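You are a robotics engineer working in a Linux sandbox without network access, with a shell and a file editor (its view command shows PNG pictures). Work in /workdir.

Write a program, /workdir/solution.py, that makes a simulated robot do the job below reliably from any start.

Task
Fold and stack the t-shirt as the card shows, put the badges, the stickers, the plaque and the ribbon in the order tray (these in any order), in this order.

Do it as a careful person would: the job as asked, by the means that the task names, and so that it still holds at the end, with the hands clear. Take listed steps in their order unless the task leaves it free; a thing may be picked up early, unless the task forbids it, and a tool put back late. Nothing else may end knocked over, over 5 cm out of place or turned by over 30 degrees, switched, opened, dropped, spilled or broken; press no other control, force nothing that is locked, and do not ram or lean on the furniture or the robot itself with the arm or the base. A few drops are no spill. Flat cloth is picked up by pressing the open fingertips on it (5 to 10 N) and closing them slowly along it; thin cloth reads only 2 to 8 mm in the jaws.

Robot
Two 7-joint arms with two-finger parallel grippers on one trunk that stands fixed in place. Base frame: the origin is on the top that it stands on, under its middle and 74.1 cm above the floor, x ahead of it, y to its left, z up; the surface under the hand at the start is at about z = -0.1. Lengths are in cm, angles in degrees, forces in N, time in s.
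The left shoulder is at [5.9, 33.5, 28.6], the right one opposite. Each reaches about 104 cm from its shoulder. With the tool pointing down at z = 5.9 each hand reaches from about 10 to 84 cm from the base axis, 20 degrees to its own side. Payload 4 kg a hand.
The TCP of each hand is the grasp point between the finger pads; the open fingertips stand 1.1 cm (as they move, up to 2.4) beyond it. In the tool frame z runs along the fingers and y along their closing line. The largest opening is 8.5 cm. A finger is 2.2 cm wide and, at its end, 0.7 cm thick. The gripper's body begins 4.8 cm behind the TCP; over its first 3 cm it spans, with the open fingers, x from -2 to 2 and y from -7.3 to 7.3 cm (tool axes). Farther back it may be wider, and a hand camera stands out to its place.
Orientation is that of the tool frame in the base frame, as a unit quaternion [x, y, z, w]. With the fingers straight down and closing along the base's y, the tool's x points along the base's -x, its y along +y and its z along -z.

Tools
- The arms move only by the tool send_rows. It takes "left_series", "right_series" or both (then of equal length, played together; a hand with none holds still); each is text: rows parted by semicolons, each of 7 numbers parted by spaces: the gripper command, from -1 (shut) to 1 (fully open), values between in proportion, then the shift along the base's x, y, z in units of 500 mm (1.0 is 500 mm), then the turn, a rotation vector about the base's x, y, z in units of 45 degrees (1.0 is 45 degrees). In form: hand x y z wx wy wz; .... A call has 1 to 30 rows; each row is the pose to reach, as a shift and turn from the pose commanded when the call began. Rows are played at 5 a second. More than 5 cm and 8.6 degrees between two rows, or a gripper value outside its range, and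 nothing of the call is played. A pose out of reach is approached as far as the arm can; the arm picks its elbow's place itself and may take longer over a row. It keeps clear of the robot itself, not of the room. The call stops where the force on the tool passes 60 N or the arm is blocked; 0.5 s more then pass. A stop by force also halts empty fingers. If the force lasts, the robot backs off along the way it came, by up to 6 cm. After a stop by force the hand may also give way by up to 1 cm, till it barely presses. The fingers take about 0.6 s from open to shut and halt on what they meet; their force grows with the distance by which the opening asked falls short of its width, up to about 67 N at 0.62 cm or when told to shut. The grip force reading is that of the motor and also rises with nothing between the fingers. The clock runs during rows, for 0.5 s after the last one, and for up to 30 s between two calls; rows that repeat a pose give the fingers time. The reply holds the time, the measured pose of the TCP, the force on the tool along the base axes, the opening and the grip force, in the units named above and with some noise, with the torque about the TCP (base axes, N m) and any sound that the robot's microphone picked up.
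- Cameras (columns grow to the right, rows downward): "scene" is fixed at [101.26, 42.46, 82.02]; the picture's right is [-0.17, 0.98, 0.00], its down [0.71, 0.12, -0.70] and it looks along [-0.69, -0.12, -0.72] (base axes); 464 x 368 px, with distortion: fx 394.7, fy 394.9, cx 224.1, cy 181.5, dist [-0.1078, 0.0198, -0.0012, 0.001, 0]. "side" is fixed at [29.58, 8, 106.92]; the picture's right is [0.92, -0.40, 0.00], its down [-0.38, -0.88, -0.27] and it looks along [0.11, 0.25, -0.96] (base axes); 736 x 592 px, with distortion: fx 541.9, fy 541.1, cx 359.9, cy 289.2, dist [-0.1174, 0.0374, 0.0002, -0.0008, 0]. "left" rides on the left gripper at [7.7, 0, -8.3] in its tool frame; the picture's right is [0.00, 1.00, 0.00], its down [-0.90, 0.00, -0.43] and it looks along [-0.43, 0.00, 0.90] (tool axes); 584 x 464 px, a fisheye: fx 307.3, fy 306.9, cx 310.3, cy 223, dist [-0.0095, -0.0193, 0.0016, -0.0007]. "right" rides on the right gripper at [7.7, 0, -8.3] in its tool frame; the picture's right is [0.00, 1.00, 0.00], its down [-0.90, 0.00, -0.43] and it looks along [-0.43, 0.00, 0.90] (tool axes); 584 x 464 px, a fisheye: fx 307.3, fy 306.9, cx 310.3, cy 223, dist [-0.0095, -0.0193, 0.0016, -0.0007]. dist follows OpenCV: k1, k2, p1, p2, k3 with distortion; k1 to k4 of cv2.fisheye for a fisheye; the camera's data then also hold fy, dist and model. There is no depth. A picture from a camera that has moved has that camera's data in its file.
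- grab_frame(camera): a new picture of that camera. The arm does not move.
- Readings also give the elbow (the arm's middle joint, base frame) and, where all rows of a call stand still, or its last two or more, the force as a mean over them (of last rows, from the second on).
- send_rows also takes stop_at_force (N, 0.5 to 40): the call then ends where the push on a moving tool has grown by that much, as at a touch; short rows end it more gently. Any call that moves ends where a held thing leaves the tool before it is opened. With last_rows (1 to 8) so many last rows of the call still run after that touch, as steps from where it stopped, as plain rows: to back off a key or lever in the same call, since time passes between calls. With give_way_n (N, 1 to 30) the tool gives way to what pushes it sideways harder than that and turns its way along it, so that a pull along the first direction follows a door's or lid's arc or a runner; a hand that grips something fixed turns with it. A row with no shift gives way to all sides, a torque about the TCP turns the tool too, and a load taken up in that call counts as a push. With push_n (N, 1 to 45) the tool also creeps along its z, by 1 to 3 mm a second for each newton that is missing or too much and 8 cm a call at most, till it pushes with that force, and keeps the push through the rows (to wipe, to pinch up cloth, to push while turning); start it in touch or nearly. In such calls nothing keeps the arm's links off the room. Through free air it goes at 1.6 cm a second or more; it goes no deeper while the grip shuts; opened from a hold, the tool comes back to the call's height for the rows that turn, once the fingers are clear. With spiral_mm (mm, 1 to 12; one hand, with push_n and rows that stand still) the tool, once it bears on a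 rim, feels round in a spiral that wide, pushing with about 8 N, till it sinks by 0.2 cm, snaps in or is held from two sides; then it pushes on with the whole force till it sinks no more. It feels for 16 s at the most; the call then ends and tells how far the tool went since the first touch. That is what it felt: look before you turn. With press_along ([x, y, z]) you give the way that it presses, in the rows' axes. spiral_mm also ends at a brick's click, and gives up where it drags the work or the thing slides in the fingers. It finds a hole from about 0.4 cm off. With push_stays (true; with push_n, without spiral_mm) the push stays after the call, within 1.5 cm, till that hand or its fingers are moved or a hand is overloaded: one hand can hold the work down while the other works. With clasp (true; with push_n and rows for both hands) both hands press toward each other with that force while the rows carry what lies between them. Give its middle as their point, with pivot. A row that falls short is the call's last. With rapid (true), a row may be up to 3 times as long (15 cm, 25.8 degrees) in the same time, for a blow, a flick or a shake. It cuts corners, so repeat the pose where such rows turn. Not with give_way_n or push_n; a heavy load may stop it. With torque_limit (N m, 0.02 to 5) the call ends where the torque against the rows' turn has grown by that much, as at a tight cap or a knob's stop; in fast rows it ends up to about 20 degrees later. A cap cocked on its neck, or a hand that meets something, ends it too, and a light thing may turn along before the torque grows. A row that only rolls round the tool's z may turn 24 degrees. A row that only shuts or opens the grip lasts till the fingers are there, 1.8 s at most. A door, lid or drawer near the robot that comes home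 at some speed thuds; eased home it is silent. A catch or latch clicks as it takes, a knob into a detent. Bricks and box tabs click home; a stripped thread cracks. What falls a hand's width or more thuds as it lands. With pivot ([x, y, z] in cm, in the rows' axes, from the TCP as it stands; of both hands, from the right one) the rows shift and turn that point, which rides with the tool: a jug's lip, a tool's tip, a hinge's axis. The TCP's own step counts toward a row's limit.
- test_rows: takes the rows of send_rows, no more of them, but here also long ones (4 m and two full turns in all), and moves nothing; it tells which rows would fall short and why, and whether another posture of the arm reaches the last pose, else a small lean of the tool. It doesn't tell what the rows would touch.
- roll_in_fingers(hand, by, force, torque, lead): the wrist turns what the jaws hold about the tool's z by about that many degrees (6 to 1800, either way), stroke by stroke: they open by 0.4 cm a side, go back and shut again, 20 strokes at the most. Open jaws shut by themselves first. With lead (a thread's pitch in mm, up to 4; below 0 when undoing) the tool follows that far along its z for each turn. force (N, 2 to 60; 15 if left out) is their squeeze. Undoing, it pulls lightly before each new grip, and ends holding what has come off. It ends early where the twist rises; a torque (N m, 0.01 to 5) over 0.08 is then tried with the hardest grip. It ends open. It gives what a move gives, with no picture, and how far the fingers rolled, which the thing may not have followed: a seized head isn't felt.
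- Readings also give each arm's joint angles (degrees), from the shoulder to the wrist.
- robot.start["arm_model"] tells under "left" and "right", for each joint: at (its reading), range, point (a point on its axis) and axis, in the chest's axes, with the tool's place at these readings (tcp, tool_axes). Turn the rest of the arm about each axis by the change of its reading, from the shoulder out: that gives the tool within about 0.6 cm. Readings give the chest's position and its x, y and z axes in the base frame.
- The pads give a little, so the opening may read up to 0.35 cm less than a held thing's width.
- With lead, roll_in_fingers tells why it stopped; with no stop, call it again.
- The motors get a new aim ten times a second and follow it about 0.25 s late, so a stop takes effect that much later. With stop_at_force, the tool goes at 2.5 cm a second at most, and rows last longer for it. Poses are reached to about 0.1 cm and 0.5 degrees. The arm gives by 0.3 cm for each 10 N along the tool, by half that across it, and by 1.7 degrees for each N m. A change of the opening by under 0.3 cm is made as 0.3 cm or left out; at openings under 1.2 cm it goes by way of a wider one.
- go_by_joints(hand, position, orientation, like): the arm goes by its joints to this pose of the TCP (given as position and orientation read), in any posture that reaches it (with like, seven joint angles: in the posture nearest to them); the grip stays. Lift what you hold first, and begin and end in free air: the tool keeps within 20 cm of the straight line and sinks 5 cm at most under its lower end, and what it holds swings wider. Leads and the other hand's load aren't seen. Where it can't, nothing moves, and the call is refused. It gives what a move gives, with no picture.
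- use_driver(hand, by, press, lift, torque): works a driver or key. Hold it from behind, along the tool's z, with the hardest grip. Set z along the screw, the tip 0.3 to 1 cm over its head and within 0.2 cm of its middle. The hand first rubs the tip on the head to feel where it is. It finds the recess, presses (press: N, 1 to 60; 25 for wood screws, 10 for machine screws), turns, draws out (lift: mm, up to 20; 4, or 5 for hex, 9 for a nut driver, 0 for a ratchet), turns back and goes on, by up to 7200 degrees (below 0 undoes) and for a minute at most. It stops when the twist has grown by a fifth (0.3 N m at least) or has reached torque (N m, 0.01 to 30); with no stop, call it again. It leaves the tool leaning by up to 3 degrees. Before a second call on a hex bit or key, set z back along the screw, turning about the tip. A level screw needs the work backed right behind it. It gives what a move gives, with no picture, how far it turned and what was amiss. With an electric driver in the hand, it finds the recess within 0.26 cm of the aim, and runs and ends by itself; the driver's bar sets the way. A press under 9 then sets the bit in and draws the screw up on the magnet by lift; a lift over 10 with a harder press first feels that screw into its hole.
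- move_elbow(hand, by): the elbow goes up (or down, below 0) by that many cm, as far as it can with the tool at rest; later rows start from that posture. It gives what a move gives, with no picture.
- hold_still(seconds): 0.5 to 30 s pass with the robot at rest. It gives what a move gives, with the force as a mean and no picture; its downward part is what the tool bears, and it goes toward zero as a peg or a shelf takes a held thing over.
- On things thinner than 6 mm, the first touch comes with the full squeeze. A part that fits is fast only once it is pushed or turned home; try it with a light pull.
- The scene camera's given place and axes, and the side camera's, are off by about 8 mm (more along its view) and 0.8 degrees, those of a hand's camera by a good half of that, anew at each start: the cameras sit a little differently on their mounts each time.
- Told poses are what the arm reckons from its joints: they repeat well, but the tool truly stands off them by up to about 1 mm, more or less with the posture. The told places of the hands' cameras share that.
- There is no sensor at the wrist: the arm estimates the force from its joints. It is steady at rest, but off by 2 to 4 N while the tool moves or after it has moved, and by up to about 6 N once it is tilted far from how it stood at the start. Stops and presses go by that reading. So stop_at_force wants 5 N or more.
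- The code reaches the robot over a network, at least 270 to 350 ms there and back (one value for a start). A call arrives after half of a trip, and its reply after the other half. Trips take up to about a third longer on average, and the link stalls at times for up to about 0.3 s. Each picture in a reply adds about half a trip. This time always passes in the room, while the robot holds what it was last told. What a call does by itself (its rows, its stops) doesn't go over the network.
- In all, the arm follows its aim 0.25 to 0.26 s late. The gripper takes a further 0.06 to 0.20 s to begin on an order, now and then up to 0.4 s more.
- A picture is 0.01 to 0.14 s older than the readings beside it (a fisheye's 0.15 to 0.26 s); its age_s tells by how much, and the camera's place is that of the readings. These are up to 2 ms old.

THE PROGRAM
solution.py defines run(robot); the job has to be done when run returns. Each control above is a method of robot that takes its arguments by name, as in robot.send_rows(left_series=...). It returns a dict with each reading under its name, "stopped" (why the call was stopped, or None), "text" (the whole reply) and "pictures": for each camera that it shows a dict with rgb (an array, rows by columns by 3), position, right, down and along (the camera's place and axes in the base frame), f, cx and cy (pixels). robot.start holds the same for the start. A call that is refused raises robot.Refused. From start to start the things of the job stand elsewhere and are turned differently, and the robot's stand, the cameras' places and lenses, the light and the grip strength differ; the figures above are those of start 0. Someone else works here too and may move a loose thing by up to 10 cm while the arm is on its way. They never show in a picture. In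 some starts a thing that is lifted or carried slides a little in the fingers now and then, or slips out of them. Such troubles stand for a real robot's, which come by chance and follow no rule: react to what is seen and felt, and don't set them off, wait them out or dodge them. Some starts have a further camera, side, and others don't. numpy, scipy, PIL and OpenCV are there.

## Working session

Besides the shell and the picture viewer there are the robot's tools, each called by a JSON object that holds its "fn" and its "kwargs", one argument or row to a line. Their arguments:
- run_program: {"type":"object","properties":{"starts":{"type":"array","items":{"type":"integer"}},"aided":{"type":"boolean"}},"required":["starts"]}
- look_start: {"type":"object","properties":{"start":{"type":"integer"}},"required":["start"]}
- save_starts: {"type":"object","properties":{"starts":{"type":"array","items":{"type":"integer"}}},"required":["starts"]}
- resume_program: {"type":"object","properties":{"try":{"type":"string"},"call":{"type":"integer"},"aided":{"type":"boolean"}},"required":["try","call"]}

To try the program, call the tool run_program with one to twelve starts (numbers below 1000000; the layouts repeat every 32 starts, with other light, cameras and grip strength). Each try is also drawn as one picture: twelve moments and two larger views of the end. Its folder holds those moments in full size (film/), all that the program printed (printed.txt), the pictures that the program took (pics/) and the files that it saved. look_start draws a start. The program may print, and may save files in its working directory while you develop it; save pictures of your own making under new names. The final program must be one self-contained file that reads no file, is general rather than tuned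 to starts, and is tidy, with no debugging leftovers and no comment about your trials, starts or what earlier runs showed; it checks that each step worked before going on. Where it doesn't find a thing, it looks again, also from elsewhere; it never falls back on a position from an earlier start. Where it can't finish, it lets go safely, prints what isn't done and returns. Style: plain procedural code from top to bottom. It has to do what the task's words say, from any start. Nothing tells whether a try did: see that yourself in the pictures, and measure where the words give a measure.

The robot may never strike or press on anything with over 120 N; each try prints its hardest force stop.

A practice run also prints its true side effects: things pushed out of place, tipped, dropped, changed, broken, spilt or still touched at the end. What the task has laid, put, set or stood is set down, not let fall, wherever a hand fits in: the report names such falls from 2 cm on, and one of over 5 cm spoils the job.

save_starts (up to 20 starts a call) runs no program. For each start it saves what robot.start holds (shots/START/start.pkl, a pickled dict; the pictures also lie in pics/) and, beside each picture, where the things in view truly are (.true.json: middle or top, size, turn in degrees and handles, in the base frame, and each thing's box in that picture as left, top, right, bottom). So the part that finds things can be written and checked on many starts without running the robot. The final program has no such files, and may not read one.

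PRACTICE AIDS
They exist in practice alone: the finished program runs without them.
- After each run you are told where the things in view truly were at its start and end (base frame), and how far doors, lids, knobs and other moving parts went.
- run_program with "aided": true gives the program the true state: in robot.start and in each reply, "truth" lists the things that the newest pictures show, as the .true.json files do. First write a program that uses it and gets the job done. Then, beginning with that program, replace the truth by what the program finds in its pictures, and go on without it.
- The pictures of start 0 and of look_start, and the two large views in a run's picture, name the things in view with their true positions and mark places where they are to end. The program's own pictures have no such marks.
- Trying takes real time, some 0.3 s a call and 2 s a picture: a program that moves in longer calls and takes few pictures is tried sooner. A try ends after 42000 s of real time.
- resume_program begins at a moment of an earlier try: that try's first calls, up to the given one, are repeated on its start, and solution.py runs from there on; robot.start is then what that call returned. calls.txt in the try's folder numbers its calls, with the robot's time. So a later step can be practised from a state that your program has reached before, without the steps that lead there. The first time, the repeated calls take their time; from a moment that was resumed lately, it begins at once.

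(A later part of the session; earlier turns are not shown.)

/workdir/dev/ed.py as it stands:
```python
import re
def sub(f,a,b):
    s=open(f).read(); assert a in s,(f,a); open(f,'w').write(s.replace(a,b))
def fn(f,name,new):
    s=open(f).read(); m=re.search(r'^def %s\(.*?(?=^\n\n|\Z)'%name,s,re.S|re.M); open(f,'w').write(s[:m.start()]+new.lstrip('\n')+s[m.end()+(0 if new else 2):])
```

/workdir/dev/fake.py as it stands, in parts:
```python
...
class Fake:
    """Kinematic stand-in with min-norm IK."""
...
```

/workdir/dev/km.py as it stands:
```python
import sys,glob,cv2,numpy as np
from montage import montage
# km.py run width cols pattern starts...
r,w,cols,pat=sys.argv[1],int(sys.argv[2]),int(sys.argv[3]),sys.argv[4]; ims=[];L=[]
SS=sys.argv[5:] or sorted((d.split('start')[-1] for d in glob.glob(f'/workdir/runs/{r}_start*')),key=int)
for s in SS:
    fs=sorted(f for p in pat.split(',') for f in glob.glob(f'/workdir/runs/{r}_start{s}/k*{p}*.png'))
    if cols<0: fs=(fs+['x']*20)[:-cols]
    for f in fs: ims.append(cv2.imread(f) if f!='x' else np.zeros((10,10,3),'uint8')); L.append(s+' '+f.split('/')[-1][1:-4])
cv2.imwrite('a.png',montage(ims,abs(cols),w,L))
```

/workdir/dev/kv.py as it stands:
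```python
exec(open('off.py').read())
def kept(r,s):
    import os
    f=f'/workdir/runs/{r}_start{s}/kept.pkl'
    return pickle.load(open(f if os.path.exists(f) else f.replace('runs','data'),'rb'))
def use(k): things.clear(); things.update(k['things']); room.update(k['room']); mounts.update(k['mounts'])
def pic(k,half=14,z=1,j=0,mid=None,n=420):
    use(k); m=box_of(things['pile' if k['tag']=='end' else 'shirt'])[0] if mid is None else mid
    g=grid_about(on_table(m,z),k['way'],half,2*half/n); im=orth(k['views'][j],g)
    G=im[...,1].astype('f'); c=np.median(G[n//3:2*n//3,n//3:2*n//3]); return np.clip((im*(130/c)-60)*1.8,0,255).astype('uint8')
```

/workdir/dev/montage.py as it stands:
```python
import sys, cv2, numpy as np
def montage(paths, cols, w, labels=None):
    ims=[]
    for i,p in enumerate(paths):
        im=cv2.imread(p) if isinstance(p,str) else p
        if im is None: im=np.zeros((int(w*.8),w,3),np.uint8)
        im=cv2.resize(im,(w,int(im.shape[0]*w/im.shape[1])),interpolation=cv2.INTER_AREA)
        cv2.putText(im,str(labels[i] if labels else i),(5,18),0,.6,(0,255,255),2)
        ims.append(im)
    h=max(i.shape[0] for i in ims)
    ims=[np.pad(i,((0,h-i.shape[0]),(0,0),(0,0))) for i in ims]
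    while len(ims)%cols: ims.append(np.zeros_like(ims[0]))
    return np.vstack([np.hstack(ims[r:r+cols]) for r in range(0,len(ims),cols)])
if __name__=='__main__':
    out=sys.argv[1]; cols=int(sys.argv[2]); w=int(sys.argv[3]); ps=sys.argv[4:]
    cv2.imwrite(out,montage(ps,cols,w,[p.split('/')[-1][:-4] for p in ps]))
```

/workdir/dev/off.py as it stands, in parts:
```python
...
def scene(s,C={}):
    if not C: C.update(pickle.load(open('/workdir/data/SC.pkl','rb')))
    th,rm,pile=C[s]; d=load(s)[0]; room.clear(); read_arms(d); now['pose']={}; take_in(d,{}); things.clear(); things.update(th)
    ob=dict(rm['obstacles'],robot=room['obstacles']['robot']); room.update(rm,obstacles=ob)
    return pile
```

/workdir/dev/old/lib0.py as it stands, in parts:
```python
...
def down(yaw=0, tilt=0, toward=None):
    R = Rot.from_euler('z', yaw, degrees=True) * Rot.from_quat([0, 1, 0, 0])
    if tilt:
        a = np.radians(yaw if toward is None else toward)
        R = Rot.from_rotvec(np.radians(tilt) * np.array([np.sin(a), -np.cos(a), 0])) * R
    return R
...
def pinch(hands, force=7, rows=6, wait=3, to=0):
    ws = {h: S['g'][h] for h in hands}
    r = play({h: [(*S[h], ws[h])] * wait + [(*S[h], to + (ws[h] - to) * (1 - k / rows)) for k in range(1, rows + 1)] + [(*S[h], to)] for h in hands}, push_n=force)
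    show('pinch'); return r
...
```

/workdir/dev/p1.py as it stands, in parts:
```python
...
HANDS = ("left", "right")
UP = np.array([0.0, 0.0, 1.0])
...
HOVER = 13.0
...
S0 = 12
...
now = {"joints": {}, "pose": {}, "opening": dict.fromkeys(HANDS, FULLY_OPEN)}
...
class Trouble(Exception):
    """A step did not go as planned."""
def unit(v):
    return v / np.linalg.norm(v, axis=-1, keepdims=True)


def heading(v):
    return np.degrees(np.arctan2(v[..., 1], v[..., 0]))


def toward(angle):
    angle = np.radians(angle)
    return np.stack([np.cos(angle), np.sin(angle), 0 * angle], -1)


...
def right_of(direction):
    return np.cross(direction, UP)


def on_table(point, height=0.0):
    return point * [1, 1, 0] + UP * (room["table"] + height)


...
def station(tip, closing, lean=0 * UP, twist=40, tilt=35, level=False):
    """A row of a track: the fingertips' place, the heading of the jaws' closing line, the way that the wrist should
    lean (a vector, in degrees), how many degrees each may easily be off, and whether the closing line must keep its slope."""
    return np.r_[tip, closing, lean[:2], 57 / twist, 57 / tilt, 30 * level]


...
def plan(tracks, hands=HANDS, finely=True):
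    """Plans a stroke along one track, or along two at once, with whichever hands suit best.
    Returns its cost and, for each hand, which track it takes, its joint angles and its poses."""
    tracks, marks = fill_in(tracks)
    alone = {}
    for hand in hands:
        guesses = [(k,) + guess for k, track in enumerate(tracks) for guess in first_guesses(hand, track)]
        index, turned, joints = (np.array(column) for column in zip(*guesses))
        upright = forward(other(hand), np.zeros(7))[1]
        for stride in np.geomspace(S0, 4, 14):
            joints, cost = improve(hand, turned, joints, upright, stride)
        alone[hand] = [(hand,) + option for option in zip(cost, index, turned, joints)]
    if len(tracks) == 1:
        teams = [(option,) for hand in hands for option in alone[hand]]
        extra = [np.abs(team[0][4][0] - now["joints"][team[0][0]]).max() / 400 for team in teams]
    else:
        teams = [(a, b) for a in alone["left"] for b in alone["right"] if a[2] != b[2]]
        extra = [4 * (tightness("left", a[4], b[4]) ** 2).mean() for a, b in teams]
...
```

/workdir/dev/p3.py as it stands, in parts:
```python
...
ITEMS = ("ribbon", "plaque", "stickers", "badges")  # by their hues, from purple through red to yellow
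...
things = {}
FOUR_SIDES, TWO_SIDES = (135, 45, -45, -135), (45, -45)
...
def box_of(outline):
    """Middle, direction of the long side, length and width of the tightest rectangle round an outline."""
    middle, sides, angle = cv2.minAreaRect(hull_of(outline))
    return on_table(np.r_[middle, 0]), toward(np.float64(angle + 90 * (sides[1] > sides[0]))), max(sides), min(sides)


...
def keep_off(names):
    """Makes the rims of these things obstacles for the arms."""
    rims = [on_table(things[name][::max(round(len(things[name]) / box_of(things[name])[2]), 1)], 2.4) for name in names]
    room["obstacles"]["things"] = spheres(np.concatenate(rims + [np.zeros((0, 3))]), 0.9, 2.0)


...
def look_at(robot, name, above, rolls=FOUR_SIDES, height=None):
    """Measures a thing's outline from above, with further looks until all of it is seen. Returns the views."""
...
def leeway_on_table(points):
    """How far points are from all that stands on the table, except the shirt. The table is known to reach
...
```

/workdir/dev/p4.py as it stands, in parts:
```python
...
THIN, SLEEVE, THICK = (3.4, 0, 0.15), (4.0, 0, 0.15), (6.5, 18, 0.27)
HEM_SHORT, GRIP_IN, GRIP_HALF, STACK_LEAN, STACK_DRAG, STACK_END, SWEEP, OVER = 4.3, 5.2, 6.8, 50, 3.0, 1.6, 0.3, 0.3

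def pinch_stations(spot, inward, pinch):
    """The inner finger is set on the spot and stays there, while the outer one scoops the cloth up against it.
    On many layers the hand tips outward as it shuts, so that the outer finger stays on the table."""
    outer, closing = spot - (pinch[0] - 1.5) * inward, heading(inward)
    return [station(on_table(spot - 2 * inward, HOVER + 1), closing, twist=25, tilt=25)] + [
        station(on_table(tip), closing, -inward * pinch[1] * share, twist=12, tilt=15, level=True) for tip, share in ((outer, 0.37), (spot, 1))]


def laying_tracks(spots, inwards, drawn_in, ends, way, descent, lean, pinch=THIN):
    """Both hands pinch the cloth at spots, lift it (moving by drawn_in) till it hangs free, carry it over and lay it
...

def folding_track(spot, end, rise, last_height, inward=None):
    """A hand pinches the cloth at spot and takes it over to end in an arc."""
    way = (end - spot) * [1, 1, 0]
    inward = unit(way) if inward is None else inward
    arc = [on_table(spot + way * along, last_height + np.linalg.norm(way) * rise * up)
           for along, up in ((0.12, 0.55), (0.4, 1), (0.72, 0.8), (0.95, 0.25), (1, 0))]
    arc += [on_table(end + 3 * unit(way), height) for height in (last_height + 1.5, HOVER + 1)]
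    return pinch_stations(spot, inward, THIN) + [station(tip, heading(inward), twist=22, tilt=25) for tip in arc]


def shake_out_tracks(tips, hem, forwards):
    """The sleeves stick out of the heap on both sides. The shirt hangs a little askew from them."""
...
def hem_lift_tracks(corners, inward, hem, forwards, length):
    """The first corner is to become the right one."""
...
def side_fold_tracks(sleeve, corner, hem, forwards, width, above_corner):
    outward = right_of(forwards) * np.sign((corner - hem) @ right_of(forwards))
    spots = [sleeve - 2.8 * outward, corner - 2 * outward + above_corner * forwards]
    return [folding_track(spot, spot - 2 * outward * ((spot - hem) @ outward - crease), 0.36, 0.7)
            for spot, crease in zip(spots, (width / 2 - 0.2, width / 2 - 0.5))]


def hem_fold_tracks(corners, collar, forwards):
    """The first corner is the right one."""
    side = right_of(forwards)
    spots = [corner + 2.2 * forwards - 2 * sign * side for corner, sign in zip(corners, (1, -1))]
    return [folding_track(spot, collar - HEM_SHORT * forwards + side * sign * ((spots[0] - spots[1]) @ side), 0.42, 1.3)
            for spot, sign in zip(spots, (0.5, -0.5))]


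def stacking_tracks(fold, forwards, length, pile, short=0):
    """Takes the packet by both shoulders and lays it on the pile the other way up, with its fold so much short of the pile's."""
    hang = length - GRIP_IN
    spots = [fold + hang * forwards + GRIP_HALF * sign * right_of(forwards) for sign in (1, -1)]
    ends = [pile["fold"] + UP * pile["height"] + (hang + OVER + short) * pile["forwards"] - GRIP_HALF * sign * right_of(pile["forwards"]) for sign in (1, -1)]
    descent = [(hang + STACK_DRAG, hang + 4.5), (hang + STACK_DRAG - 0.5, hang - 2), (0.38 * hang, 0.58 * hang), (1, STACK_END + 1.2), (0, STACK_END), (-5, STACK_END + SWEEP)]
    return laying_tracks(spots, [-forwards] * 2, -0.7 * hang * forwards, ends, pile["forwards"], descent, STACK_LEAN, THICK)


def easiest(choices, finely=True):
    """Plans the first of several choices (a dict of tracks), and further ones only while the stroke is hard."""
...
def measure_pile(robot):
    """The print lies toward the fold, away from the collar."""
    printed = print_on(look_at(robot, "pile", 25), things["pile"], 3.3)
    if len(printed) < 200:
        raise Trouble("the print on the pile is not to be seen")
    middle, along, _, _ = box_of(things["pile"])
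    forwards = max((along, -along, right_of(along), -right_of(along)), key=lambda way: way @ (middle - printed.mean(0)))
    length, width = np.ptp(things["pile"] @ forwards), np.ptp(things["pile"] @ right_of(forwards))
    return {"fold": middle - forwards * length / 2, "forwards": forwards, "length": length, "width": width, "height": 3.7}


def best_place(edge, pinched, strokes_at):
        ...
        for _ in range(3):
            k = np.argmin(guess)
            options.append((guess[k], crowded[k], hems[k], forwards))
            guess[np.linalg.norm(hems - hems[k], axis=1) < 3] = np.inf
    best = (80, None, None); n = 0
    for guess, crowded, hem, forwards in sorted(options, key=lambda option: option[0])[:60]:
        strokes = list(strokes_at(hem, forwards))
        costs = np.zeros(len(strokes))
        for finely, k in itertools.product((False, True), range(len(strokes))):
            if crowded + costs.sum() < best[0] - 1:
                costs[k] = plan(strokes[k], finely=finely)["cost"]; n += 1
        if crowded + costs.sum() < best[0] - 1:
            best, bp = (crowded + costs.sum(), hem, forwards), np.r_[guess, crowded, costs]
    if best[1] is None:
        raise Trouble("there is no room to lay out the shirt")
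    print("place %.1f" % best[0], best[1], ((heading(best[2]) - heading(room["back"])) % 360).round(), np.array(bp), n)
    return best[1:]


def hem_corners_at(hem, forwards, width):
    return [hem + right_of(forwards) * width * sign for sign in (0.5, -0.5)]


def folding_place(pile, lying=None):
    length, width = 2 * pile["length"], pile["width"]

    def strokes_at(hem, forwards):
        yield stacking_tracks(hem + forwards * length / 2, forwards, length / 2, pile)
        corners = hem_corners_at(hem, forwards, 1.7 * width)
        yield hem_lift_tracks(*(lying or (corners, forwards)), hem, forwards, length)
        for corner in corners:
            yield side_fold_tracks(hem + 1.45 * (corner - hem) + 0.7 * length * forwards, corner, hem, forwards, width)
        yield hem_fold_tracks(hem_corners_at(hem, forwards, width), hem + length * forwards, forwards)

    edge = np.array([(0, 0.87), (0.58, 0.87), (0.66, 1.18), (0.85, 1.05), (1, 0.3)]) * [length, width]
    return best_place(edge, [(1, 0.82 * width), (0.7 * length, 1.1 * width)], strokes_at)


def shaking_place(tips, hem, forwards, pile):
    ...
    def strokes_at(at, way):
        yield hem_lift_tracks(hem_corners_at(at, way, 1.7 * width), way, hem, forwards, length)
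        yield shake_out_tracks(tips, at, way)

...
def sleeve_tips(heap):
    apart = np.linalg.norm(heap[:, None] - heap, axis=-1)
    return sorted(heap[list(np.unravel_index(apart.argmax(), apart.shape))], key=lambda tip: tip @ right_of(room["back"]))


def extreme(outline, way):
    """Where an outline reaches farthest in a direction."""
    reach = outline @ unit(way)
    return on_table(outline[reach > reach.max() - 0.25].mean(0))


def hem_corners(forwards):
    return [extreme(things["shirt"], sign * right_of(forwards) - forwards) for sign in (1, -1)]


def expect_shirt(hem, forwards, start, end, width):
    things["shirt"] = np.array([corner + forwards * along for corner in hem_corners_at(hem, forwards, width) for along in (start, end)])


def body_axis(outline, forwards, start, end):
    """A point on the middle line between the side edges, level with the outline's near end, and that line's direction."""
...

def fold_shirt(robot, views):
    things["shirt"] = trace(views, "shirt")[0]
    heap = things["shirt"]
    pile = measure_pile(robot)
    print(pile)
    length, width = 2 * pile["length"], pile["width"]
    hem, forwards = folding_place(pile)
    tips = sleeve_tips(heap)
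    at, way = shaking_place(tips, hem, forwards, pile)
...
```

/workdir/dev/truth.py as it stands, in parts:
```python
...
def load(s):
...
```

```bash
cd /workdir/dev && cat > x.py <<'E'
from ed import *
sub('p1.py','S0 = 12\n','')
sub('p1.py','np.geomspace(S0, 4, 14)','np.geomspace(12, 5, 14)')
fn('p4.py','pinch_stations','''
def pinch_stations(spot, inward, pinch):
    """The inner finger is set on the spot and stays there, while the outer one scoops the cloth up against it.
    On many layers the hand tips outward as it shuts, so that the outer finger stays on the table."""
    outer, closing = spot - (pinch[0] - 1.5) * inward, heading(inward)
    return [station(on_table(spot - 2 * inward, HOVER + 1), closing, twist=25, tilt=25)] + [
        station(tip, closing, -inward * pinch[1] * share, twist=12, tilt=15, level=True) for tip, share in ((outer, 0.37), (spot, 1))]
''')
fn('p4.py','folding_track','''
def folding_track(spot, end, rise, last_height, inward=None, pinch=THIN):
    """A hand pinches the cloth at spot and takes it over to end in an arc."""
    way = (end - spot) * [1, 1, 0]
    inward = unit(way) if inward is None else inward
    arc = [spot + way * along + UP * (last_height + np.linalg.norm(way) * rise * up)
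           for along, up in ((0.12, 0.55), (0.4, 1), (0.72, 0.8), (0.95, 0.25), (1, 0))]
    arc += [arc[-1] + 3 * unit(way) + 1.5 * UP, on_table(end + 3 * unit(way), HOVER + 1)]
    return pinch_stations(spot, inward, pinch) + [station(tip, heading(inward), twist=22, tilt=25) for tip in arc]
''')
fn('p4.py','stacking_tracks','''
def stacking_tracks(fold, forwards, length, pile, short=0):
    """Takes the packet by both shoulders and lays it on the pile the other way up, with its fold so much short of the pile's."""
    hang, drag = length - GRIP_IN, 0.5 if short else STACK_DRAG
    spots = [fold + hang * forwards + GRIP_HALF * sign * right_of(forwards) for sign in (1, -1)]
    middle = pile["fold"] + UP * pile["height"] + (hang + OVER + short) * pile["forwards"]
    ends = [middle - GRIP_HALF * sign * right_of(pile["forwards"]) for sign in (1, -1)]
    descent = [(hang + drag, hang + 4.5), (hang + drag - 0.5, hang - 2), (0.38 * hang, 0.58 * hang), (1, STACK_END + 1.2), (0, STACK_END), (-5, STACK_END + SWEEP)]
    return laying_tracks(spots, [-forwards] * 2, -0.7 * hang * forwards, ends, pile["forwards"], descent, STACK_LEAN, THICK)
''')
sub('p4.py','''        for finely, k in itertools.product((False, True), range(len(strokes))):
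            if crowded + costs.sum() < best[0] - 1:
                costs[k] = plan(strokes[k], finely=finely)["cost"]; n += 1
''','''        for finely, k in itertools.product((False, True), range(len(strokes))):
            if crowded + costs.sum() < best[0] - 1:
                costs[k] = easiest(strokes[k], finely)["effort"]; n += 1
''')
fn('p4.py','folding_place','''
def strip_at(hem, forwards, start, end, width):
    return np.array([corner + forwards * along for corner in hem_corners_at(hem, forwards, width) for along in np.linspace(start, end, 9)])


def free_pulls(outline, forwards, distances):
    """Those of the distances by which cloth can be pulled along its length and still lie on bare table."""
    return [0] + [by for by in distances if leeway_on_table(outline + by * forwards).min() > 1.5]


def side_fold_choices(sleeve, corner, hem, forwards, width):
    return {above: side_fold_tracks(sleeve, corner, hem, forwards, width, above) for above in (1.6, 4, 7)}


def hem_fold_choices(corners, collar, forwards):
    hem = np.mean(corners, 0)
    strip = strip_at(hem, forwards, 0, (collar - hem) @ forwards, np.linalg.norm(corners[0] - corners[1]))
    return {by: hem_fold_tracks(corners + by * forwards, collar + by * forwards, forwards) for by in free_pulls(strip, forwards, (5, -5, 10, -10))}


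def stacking_choices(fold, forwards, length, pile):
    packet = strip_at(fold, forwards, 0, length, pile["width"])
    return {by: stacking_tracks(fold + by * forwards, forwards, length, pile, pile["short"]) for by in free_pulls(packet, forwards, (-8, -16))}


def folding_place(pile, lying=None):
    length, width = 2 * pile["length"], pile["width"]

    def strokes_at(hem, forwards):
        corners = hem_corners_at(hem, forwards, 1.7 * width)
        yield {0: hem_lift_tracks(*(lying or (corners, forwards)), hem, forwards, length)}
        for corner in corners:
            yield side_fold_choices(hem + 1.45 * (corner - hem) + 0.7 * length * forwards, corner, hem, forwards, width)
        yield stacking_choices(hem + forwards * length / 2, forwards, length / 2, pile)
        yield hem_fold_choices(hem_corners_at(hem, forwards, width), hem + length * forwards, forwards)

    edge = np.array([(0, 0.87), (0.58, 0.87), (0.66, 1.18), (0.85, 1.05), (1, 0.3)]) * [length, width]
    return best_place(edge, [(1, 0.82 * width), (0.7 * length, 1.1 * width)], strokes_at)
''')
sub('p4.py','''    return [hem + right_of(forwards) * width * sign for sign in (0.5, -0.5)]''','''    return hem + np.outer([0.5, -0.5], right_of(forwards) * width)''')
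sub('p4.py','''        yield hem_lift_tracks(hem_corners_at(at, way, 1.7 * width), way, hem, forwards, length)
        yield shake_out_tracks(tips, at, way)''','''        yield {0: hem_lift_tracks(hem_corners_at(at, way, 1.7 * width), way, hem, forwards, length)}
        yield {0: shake_out_tracks(tips, at, way)}''')
sub('p4.py','''    return [extreme(things["shirt"], sign * right_of(forwards) - forwards) for sign in (1, -1)]''','''    return np.array([extreme(things["shirt"], sign * right_of(forwards) - forwards) for sign in (1, -1)])''')
sub('p4.py','''    return {"fold": middle - forwards * length / 2, "forwards": forwards, "length": length, "width": width, "height": 3.7}
''','''    pile = {"fold": middle - forwards * length / 2, "forwards": forwards, "length": length, "width": width, "height": 3.7}
    descents = {short: [track[-7:] for track in stacking_tracks(middle, forwards, length, pile, short)] for short in (0, 3, 5, 7, 9)}
    pile["short"] = easiest(descents)["choice"]
    return pile
''')
fn('p4.py','expect_shirt','')
s=open('p4.py').read(); s=s[:s.index('def fold_shirt')]+'''def work_cloth(robot, plan_stroke, pinch, pace):
    """Plans a stroke for the shirt as it lies and runs it. Where a hand gets no hold, looks and tries again."""
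    for _ in range(3):
        if carry_cloth(robot, plan_stroke(), pinch, pace):
            return
        look_at(robot, "shirt", 36)
    raise Trouble("the fingers get no hold of the shirt")


def pull(robot, shift):
    """Pulls the folded shirt over the table by the middle of its leading edge."""
    way = unit(shift)

    def plan_stroke():
        outline = things["shirt"]
        spot = extreme(outline[np.abs((outline - box_of(outline)[0]) @ right_of(way)) < 1], way) - 2.2 * way
        return plan([folding_track(spot, spot + shift, 0, 0.9, -way)])

    work_cloth(robot, plan_stroke, THIN, 2)
    things["shirt"] = things["shirt"] + shift


def lay_out(robot, pile):
    """Shakes the heap out and lays the shirt face down. Returns the direction of its collar."""
    length = 2 * pile["length"]
    hem, forwards = folding_place(pile)
    at, way = shaking_place(sleeve_tips(things["shirt"]), hem, forwards, pile)
    work_cloth(robot, lambda: plan(shake_out_tracks(sleeve_tips(things["shirt"]), at, way)), SLEEVE, 4)
    things["shirt"] = strip_at(at, way, 0, 32, 44)
    keep("lay1", look_at(robot, "shirt", 38), at, way)
    if plan(hem_lift_tracks(hem_corners(way), way, hem, forwards, length))["cost"] > 12:
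        hem, forwards = folding_place(pile, (hem_corners(way), way))
    work_cloth(robot, lambda: plan(hem_lift_tracks(hem_corners(way), way, hem, forwards, length)), THIN, 3.8)
    things["shirt"] = strip_at(hem, forwards, 0, length, 42)
    keep("lay2", look_at(robot, "shirt", 42), hem, forwards)
    return forwards


def fold_sides(robot, forwards, pile):
    hem, forwards = body_axis(things["shirt"], forwards, 4, 20)
    for k, outward in enumerate((right_of(forwards), -right_of(forwards))):
        def plan_stroke():
            upper = things["shirt"][(things["shirt"] - hem) @ forwards > pile["length"]]
            return easiest(side_fold_choices(extreme(upper, outward), hem_corners(forwards)[k], hem, forwards, pile["width"]))

        work_cloth(robot, plan_stroke, THIN, 3)
        keep("side", look_at(robot, "shirt", 38), hem, forwards)
    return body_axis(things["shirt"], forwards, 3, 2 * pile["length"] - 6)[1]


def fold_hem(robot, forwards, pile):
    def choices():
        hem = body_axis(things["shirt"], forwards, 3, 2 * pile["length"] - 6)[0]
        return hem_fold_choices(hem_corners(forwards), hem + forwards * np.ptp(things["shirt"] @ forwards), forwards)

    by = easiest(choices())["choice"]
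    if by:
        pull(robot, by * forwards)
        keep("pull", look_at(robot, "shirt", 38), things["shirt"].mean(0) - 22 * forwards, forwards)
    work_cloth(robot, lambda: plan(choices()[0]), THIN, 3)
    middle = box_of(things["shirt"])[0]
    things["shirt"] = strip_at(middle, forwards, 0, pile["length"], pile["width"])
    keep("hem", look_at(robot, "shirt", 25, FOUR_SIDES, 0.9), middle - 11 * forwards, forwards)


def stack(robot, forwards, pile):
    def choices():
        fold, along = body_axis(things["shirt"], forwards, 3, 17)
        return stacking_choices(fold, along, ((things["shirt"] - fold) @ along).max(), pile)

    by = easiest(choices())["choice"]
    if by:
        pull(robot, by * forwards)
        keep("pull", look_at(robot, "shirt", 25, FOUR_SIDES, 0.9), things["shirt"].mean(0) - 22 * forwards, forwards)
    work_cloth(robot, lambda: plan(choices()[0]), THICK, 3)
    if pile["short"]:
        keep("short", look_at(robot, "pile", 27, FOUR_SIDES, 4.8), pile["fold"] - 11 * pile["forwards"], pile["forwards"])
        end = pile["fold"] + UP * (pile["height"] + 0.9) + 3 * pile["forwards"]
        carry_cloth(robot, plan([folding_track(end + pile["short"] * pile["forwards"], end, 0.1, 1, pile["forwards"], THICK)]), THICK, 2)
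    keep("end", look_at(robot, "pile", 27, FOUR_SIDES, 4.8), pile["fold"] - 11 * pile["forwards"], pile["forwards"])


def fold_shirt(robot, views):
    things["shirt"] = trace(views, "shirt")[0]
    keep_off(ITEMS + ("tray", "pile"))
    pile = measure_pile(robot)
    print(pile)
    forwards = fold_sides(robot, lay_out(robot, pile), pile)
    fold_hem(robot, forwards, pile)
    stack(robot, forwards, pile)
    keep_off(())
'''
open('p4.py','w').write(s)
E
python3 x.py
cat > h1.py <<'E'
# kinematic dry run of the cloth part
exec(open('kv.py').read()); from fake import Fake
import builtins,os
K=kept('014',11); SH=[np.c_[(k['things']['shirt']-k['at'])@k['way'],(k['things']['shirt']-k['at'])@right_of(k['way'])] for k in K]
c,s_=np.cos(.152),np.sin(.152); SH[0]=(SH[0]-[6,5.4])@np.array([[c,s_],[-s_,c]]); SH[3]*=[1,.93]; SH[4]=SH[4]*[.95,.93]+[2.2-11,0]
SEED=int(os.environ.get('SEED',0)); os.makedirs('/workdir/data/bp',exist_ok=True)
def show(*a): pass
def snap(r,h): return None
def trace(v,name,h=None): return things[name],True
def keep(tag,views,at,way):
    global stage
    if tag in ('pull','short'): builtins.print(tag.upper(),end=' '); return
    if stage<2: at=at+rng.normal(size=3)*[.9,.9,0]; way=toward(heading(way)+rng.normal()*1.5)
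    if stage<5: things['shirt']=at+SH[stage]@[way,right_of(way)]
    stage+=1
def print_on(*a): return np.tile(PILE['fold'],(300,1))
_cc=carry_cloth
def carry_cloth(robot,*a):
    pickle.dump((a,dict(now['joints']),dict(things)),open(f'/tmp/tr{s}_{stage}.pkl','wb')); robot.worst=0; r=_cc(robot,*a); builtins.print(end='| ' if robot.worst<.75 else 'w%.2f '%robot.worst+robot.why+'\n'); return r
def print(*a):
    if str(a[0]).startswith('stroke'): builtins.print(a[0][12:],end=' ')
    if str(a[0]).startswith('place'): builtins.print(*a,'%.0fs'%(time.time()-t0))
_bp=best_place
def best_place(*a):
    f=f'/workdir/data/bp/{s}_{len(a[0])}_{stage and SEED+1}.pkl'
    if os.environ.get('NEW') or not os.path.exists(f): r=_bp(*a); pickle.dump(r,open(f,'wb'))
    return pickle.load(open(f,'rb'))
_tr=travel
def travel(robot,goals):
    try: _tr(robot,goals)
    except Trouble: pickle.dump((s,dict(now['joints']),goals),open(f'/tmp/fail{s}.pkl','wb')); raise
for s in map(int,sys.argv[1:]):
    rng=np.random.default_rng(SEED*100+s); t0=time.time()
    PILE=scene(s); stage=0; f=Fake(s,globals()); now['opening']=dict.fromkeys(HANDS,8.5); builtins.print('==',s,end=' ')
    try: fold_shirt(f,None); builtins.print(f.r['time'],flush=True)
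    except Trouble as e: builtins.print('TROUBLE',stage,e,flush=True)
E
cat > h1.sh <<'E'
export OMP_NUM_THREADS=1 OPENBLAS_NUM_THREADS=1
python3 h1.py 0 1 2 3 4 5 6 7 8 9 10 11 12 13 > /tmp/o1 2>&1 & python3 h1.py 14 15 16 18 19 20 21 23 24 25 26 27 28 29 31 > /tmp/o2 2>&1; wait; cat /tmp/o1 /tmp/o2
E
export OMP_NUM_THREADS=1 OPENBLAS_NUM_THREADS=1; python3 h1.py 8 > /tmp/o1 2>&1 & python3 h1.py 11 > /tmp/o2 2>&1; wait; cat /tmp/o1 /tmp/o2
```

```text
== 8 place 22.5 [ 41.4 -27.9  -0.3] 90.0 [16.   4.1  1.   3.3  2.9  8.6  2.7] 94 28s
place 5.0 [ 37.7 -13.8  -0.3] 170.0 [2.7 0.  0.5 4.5] 122 61s
4.5 w0.81 l row 5/29 ball 14 tip [ 27.1 -27.1   9.7] obs [ 35.7 -29.5  17.2   2.7] q[71. 49. -0. 67.  2. 58. 42.]
0.9 | 0.0 | 2.2 | 0.0 | PULL 5.9 | 0.1 | PULL 5.0 | 313.8
== 11 place 6.2 [20.4 18.3 -0.1] 280.0 [2.6 0.  0.4 1.7 0.2 3.4 0.5] 243 59s
place 0.7 [22.2  0.4 -0.1] 350.0 [0.2 0.  0.5 0.2] 4 60s
0.2 | 1.0 | 1.7 | 0.2 | 1.0 | 3.7 | SHORT 2.2 | 276.0
```

```bash
cd /workdir/dev && (nohup bash h1.sh > /tmp/h1.out 2>&1 &) ; grep -n "HEM_SHORT" p4_021.py; python3 ev.py 021
```

```text
77:    ends = [collar - HEM_SHORT * forwards + side * sign * ((spots[0] - spots[1]) @ side) for sign in (0.5, -0.5)]
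82:HEM_SHORT, GRIP_IN, GRIP_HALF, GRIP_OPEN, STACK_LEAN, STACK_DRAG, STACK_END, BEYOND = 3.8, 4.2, 6.8, 4.0, 30, 0.0, 1.6, 5
0 corners (-1.7,-4.6) (4.2,12.1) (20.9,6.8) (20.1,-9.3) neck (10.4,9.0) hem (20.8,-4.0) (19.1,2.4) top 10.4 | pile (-0.5,-6.6) (-0.7,7.3) (19.5,9.6) (19.6,-8.9) 4.1
2 corners (0.1,-9.1) (0.5,9.7) (21.1,8.4) (20.7,-8.4) neck (18.7,0.7) hem (20.1,-3.2) (19.7,2.5) top 7.6 | pile (-0.5,-6.6) (-0.5,7.3) (19.6,9.6) (19.6,-9.0) 4.1
4 corners (-0.3,-9.4) (-0.7,9.3) (20.4,7.9) (19.9,-8.9) neck (17.9,-0.4) hem (18.6,-2.4) (18.5,4.4) top 7.5 | pile (-0.5,-6.5) (-0.5,7.3) (19.7,9.6) (19.7,-8.9) 4.1
10 corners (0.8,-9.0) (1.3,9.8) (21.3,7.4) (21.2,-9.3) neck (19.6,-0.0) hem (21.1,-4.9) (19.9,1.8) top 7.8 | pile (-0.4,-6.8) (-0.6,7.0) (19.4,9.5) (19.7,-9.0) 4.1
13 corners (-0.1,-9.5) (0.3,9.1) (21.5,6.7) (20.1,-9.2) neck (18.3,-0.4) hem (19.8,-4.3) (19.8,1.8) top 7.9 | pile (-0.5,-6.6) (-0.6,7.4) (19.5,9.6) (19.6,-9.0) 4.1
16 corners (0.1,-8.2) (0.6,9.3) (19.5,8.8) (18.5,-8.4) neck (19.7,-0.5) hem (21.0,-4.5) (19.4,0.9) top 7.9 | pile (-0.6,-6.7) (-0.7,7.2) (19.4,9.7) (19.6,-8.9) 4.1
19 corners (-0.3,-9.3) (-0.2,9.2) (20.1,9.4) (19.9,-9.7) neck (18.9,0.3) hem (20.5,-4.9) (20.0,2.6) top 7.5 | pile (-0.4,-6.4) (-0.4,7.5) (19.8,9.6) (19.7,-9.0) 4.1
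```

View /workdir/dev/a.png

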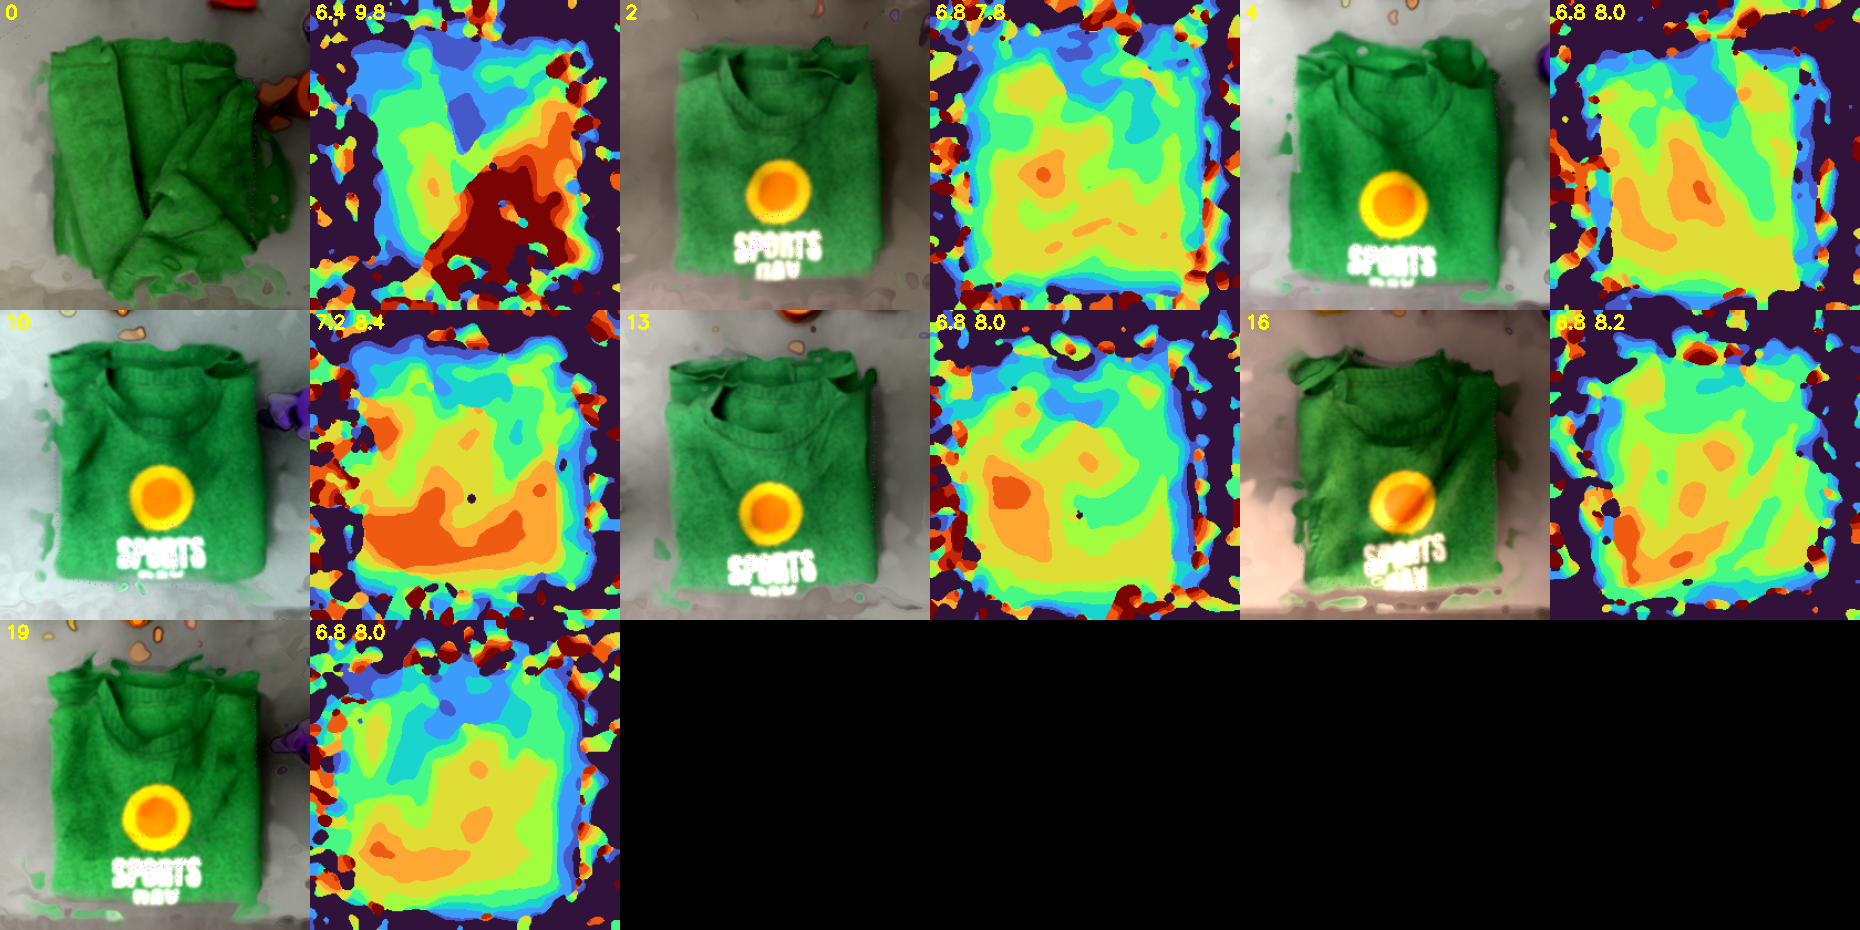

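```bash
cd /workdir/dev && for s in 0 2 19 16; do grep -A4 packet ../runs/021_start$s/log.txt | cut -c1-220; done; grep -n "PRESS\|TIP_OUT\|tipping" p4_021.py | head; python3 km.py 021 300 6 hem
```

```text
packet [24.8  7.  -0.1] -57.94334689810279 22.39216435550706 19.417083097252473
stroke cost 1.7 {'left': 1, 'right': 0} [ 8. 13. 20. 16. 10. 15. 19. 18. 21. 26. 29. 27. 26.] [10.  7. 17.  7.  9. 10. 15. 11. 25. 43. 44. 38. 35.]
[2049s t=429.5] pinched l: [39.7 -3.9  1.4] Fz-0.5 w0.44 r: [ 28.2 -11.2   1.4] Fz0.3 w0.44 
[2200s t=436.2] ready l: [71.5 16.8 25.5] Fz0.0 w0.41 r: [61.8  7.1 25.6] Fz0.9 w0.41 
[2332s t=441.1] carried l: [57.1 31.   5.6] Fz-0.8 w0.41 r: [47.5 21.4  5.6] Fz0.8 w0.41 
packet [24.4 -3.4 -0.4] -72.88293384102833 21.785658242567287 19.531160717930465
stroke cost 1.4 {'left': 0, 'right': 1} [ 4.  6. 17.  8.  2. 16. 52. 50. 41. 46. 45. 47. 43.] [ 6.  6. 17.  7.  8.  0.  8. 11. 28. 54. 55. 51. 43.]
[2013s t=388.1] pinched l: [ 22.8 -21.2   1. ] Fz1.2 w0.47 r: [ 35.8 -17.1   1. ] Fz0.0 w0.74 
[2233s t=397.8] ready l: [ 17.7 -59.2  25. ] Fz-0.9 w0.43 r: [ 27.3 -68.9  24.6] Fz1.3 w0.7 
[2372s t=403.0] carried l: [ 31.8 -45.6   5.3] Fz-0.5 w0.43 r: [ 41.3 -55.2   5.3] Fz5.7 w0.7 
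packet [25.2 -4.  -0.8] -77.30300658335364 22.040902093888086 19.416502991684233
stroke cost 3.8 {'left': 0, 'right': 1} [ 3.  7. 17.  7.  1. 22. 73. 70. 56. 52. 51. 48. 52.] [ 5.  7. 17.  7.  8.  2.  9.  7. 22. 41. 43. 40. 31.]
[2092s t=384.2] pinched l: [ 22.4 -22.5   0.5] Fz0.3 w0.53 r: [ 35.6 -19.6   0.6] Fz0.6 w0.72 
[2265s t=393.3] ready l: [ 29.4 -67.6  25.2] Fz-0.2 w0.47 r: [ 38.9 -77.2  25.1] Fz-0.1 w0.68 
[2369s t=398.4] carried l: [ 43.9 -53.    5.1] Fz1.5 w0.47 r: [ 53.4 -62.7   4.8] Fz0.4 w0.68 
packet [21.7 -2.5 -0.2] -76.89872969071155 22.516839341188152 18.664683519208104
stroke cost 2.0 {'left': 0, 'right': 1} [ 8.  8. 18.  5.  1. 19. 62. 58. 47. 48. 47. 46. 47.] [ 2.  9. 18.  7.  8.  1.  8.  8. 29. 55. 58. 53. 43.]
[2085s t=429.9] pinched l: [ 19.2 -21.5   1.2] Fz0.0 w0.31 r: [ 32.4 -18.5   1.2] Fz2.9 w0.67 
[2270s t=439.9] ready l: [ 20.7 -63.4  26.7] Fz-3.6 w0.28 r: [ 30.  -73.3  26.1] Fz1.8 w0.64 
[2377s t=444.9] carried l: [ 36.1 -49.    6.1] Fz-1.5 w0.28 r: [ 45.5 -58.9   6.1] Fz2.9 w0.64 
81:TIPPED, TIP0, PRESS, MID, SWEEP, OVER = 17, 0.37, 0.25, (0.38, 0.58), 0.3, 0
290:    if not carry_cloth(robot, stacking_tracks(fold, forwards, size, pile), GRIP_OPEN, 3, PRESS):
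```

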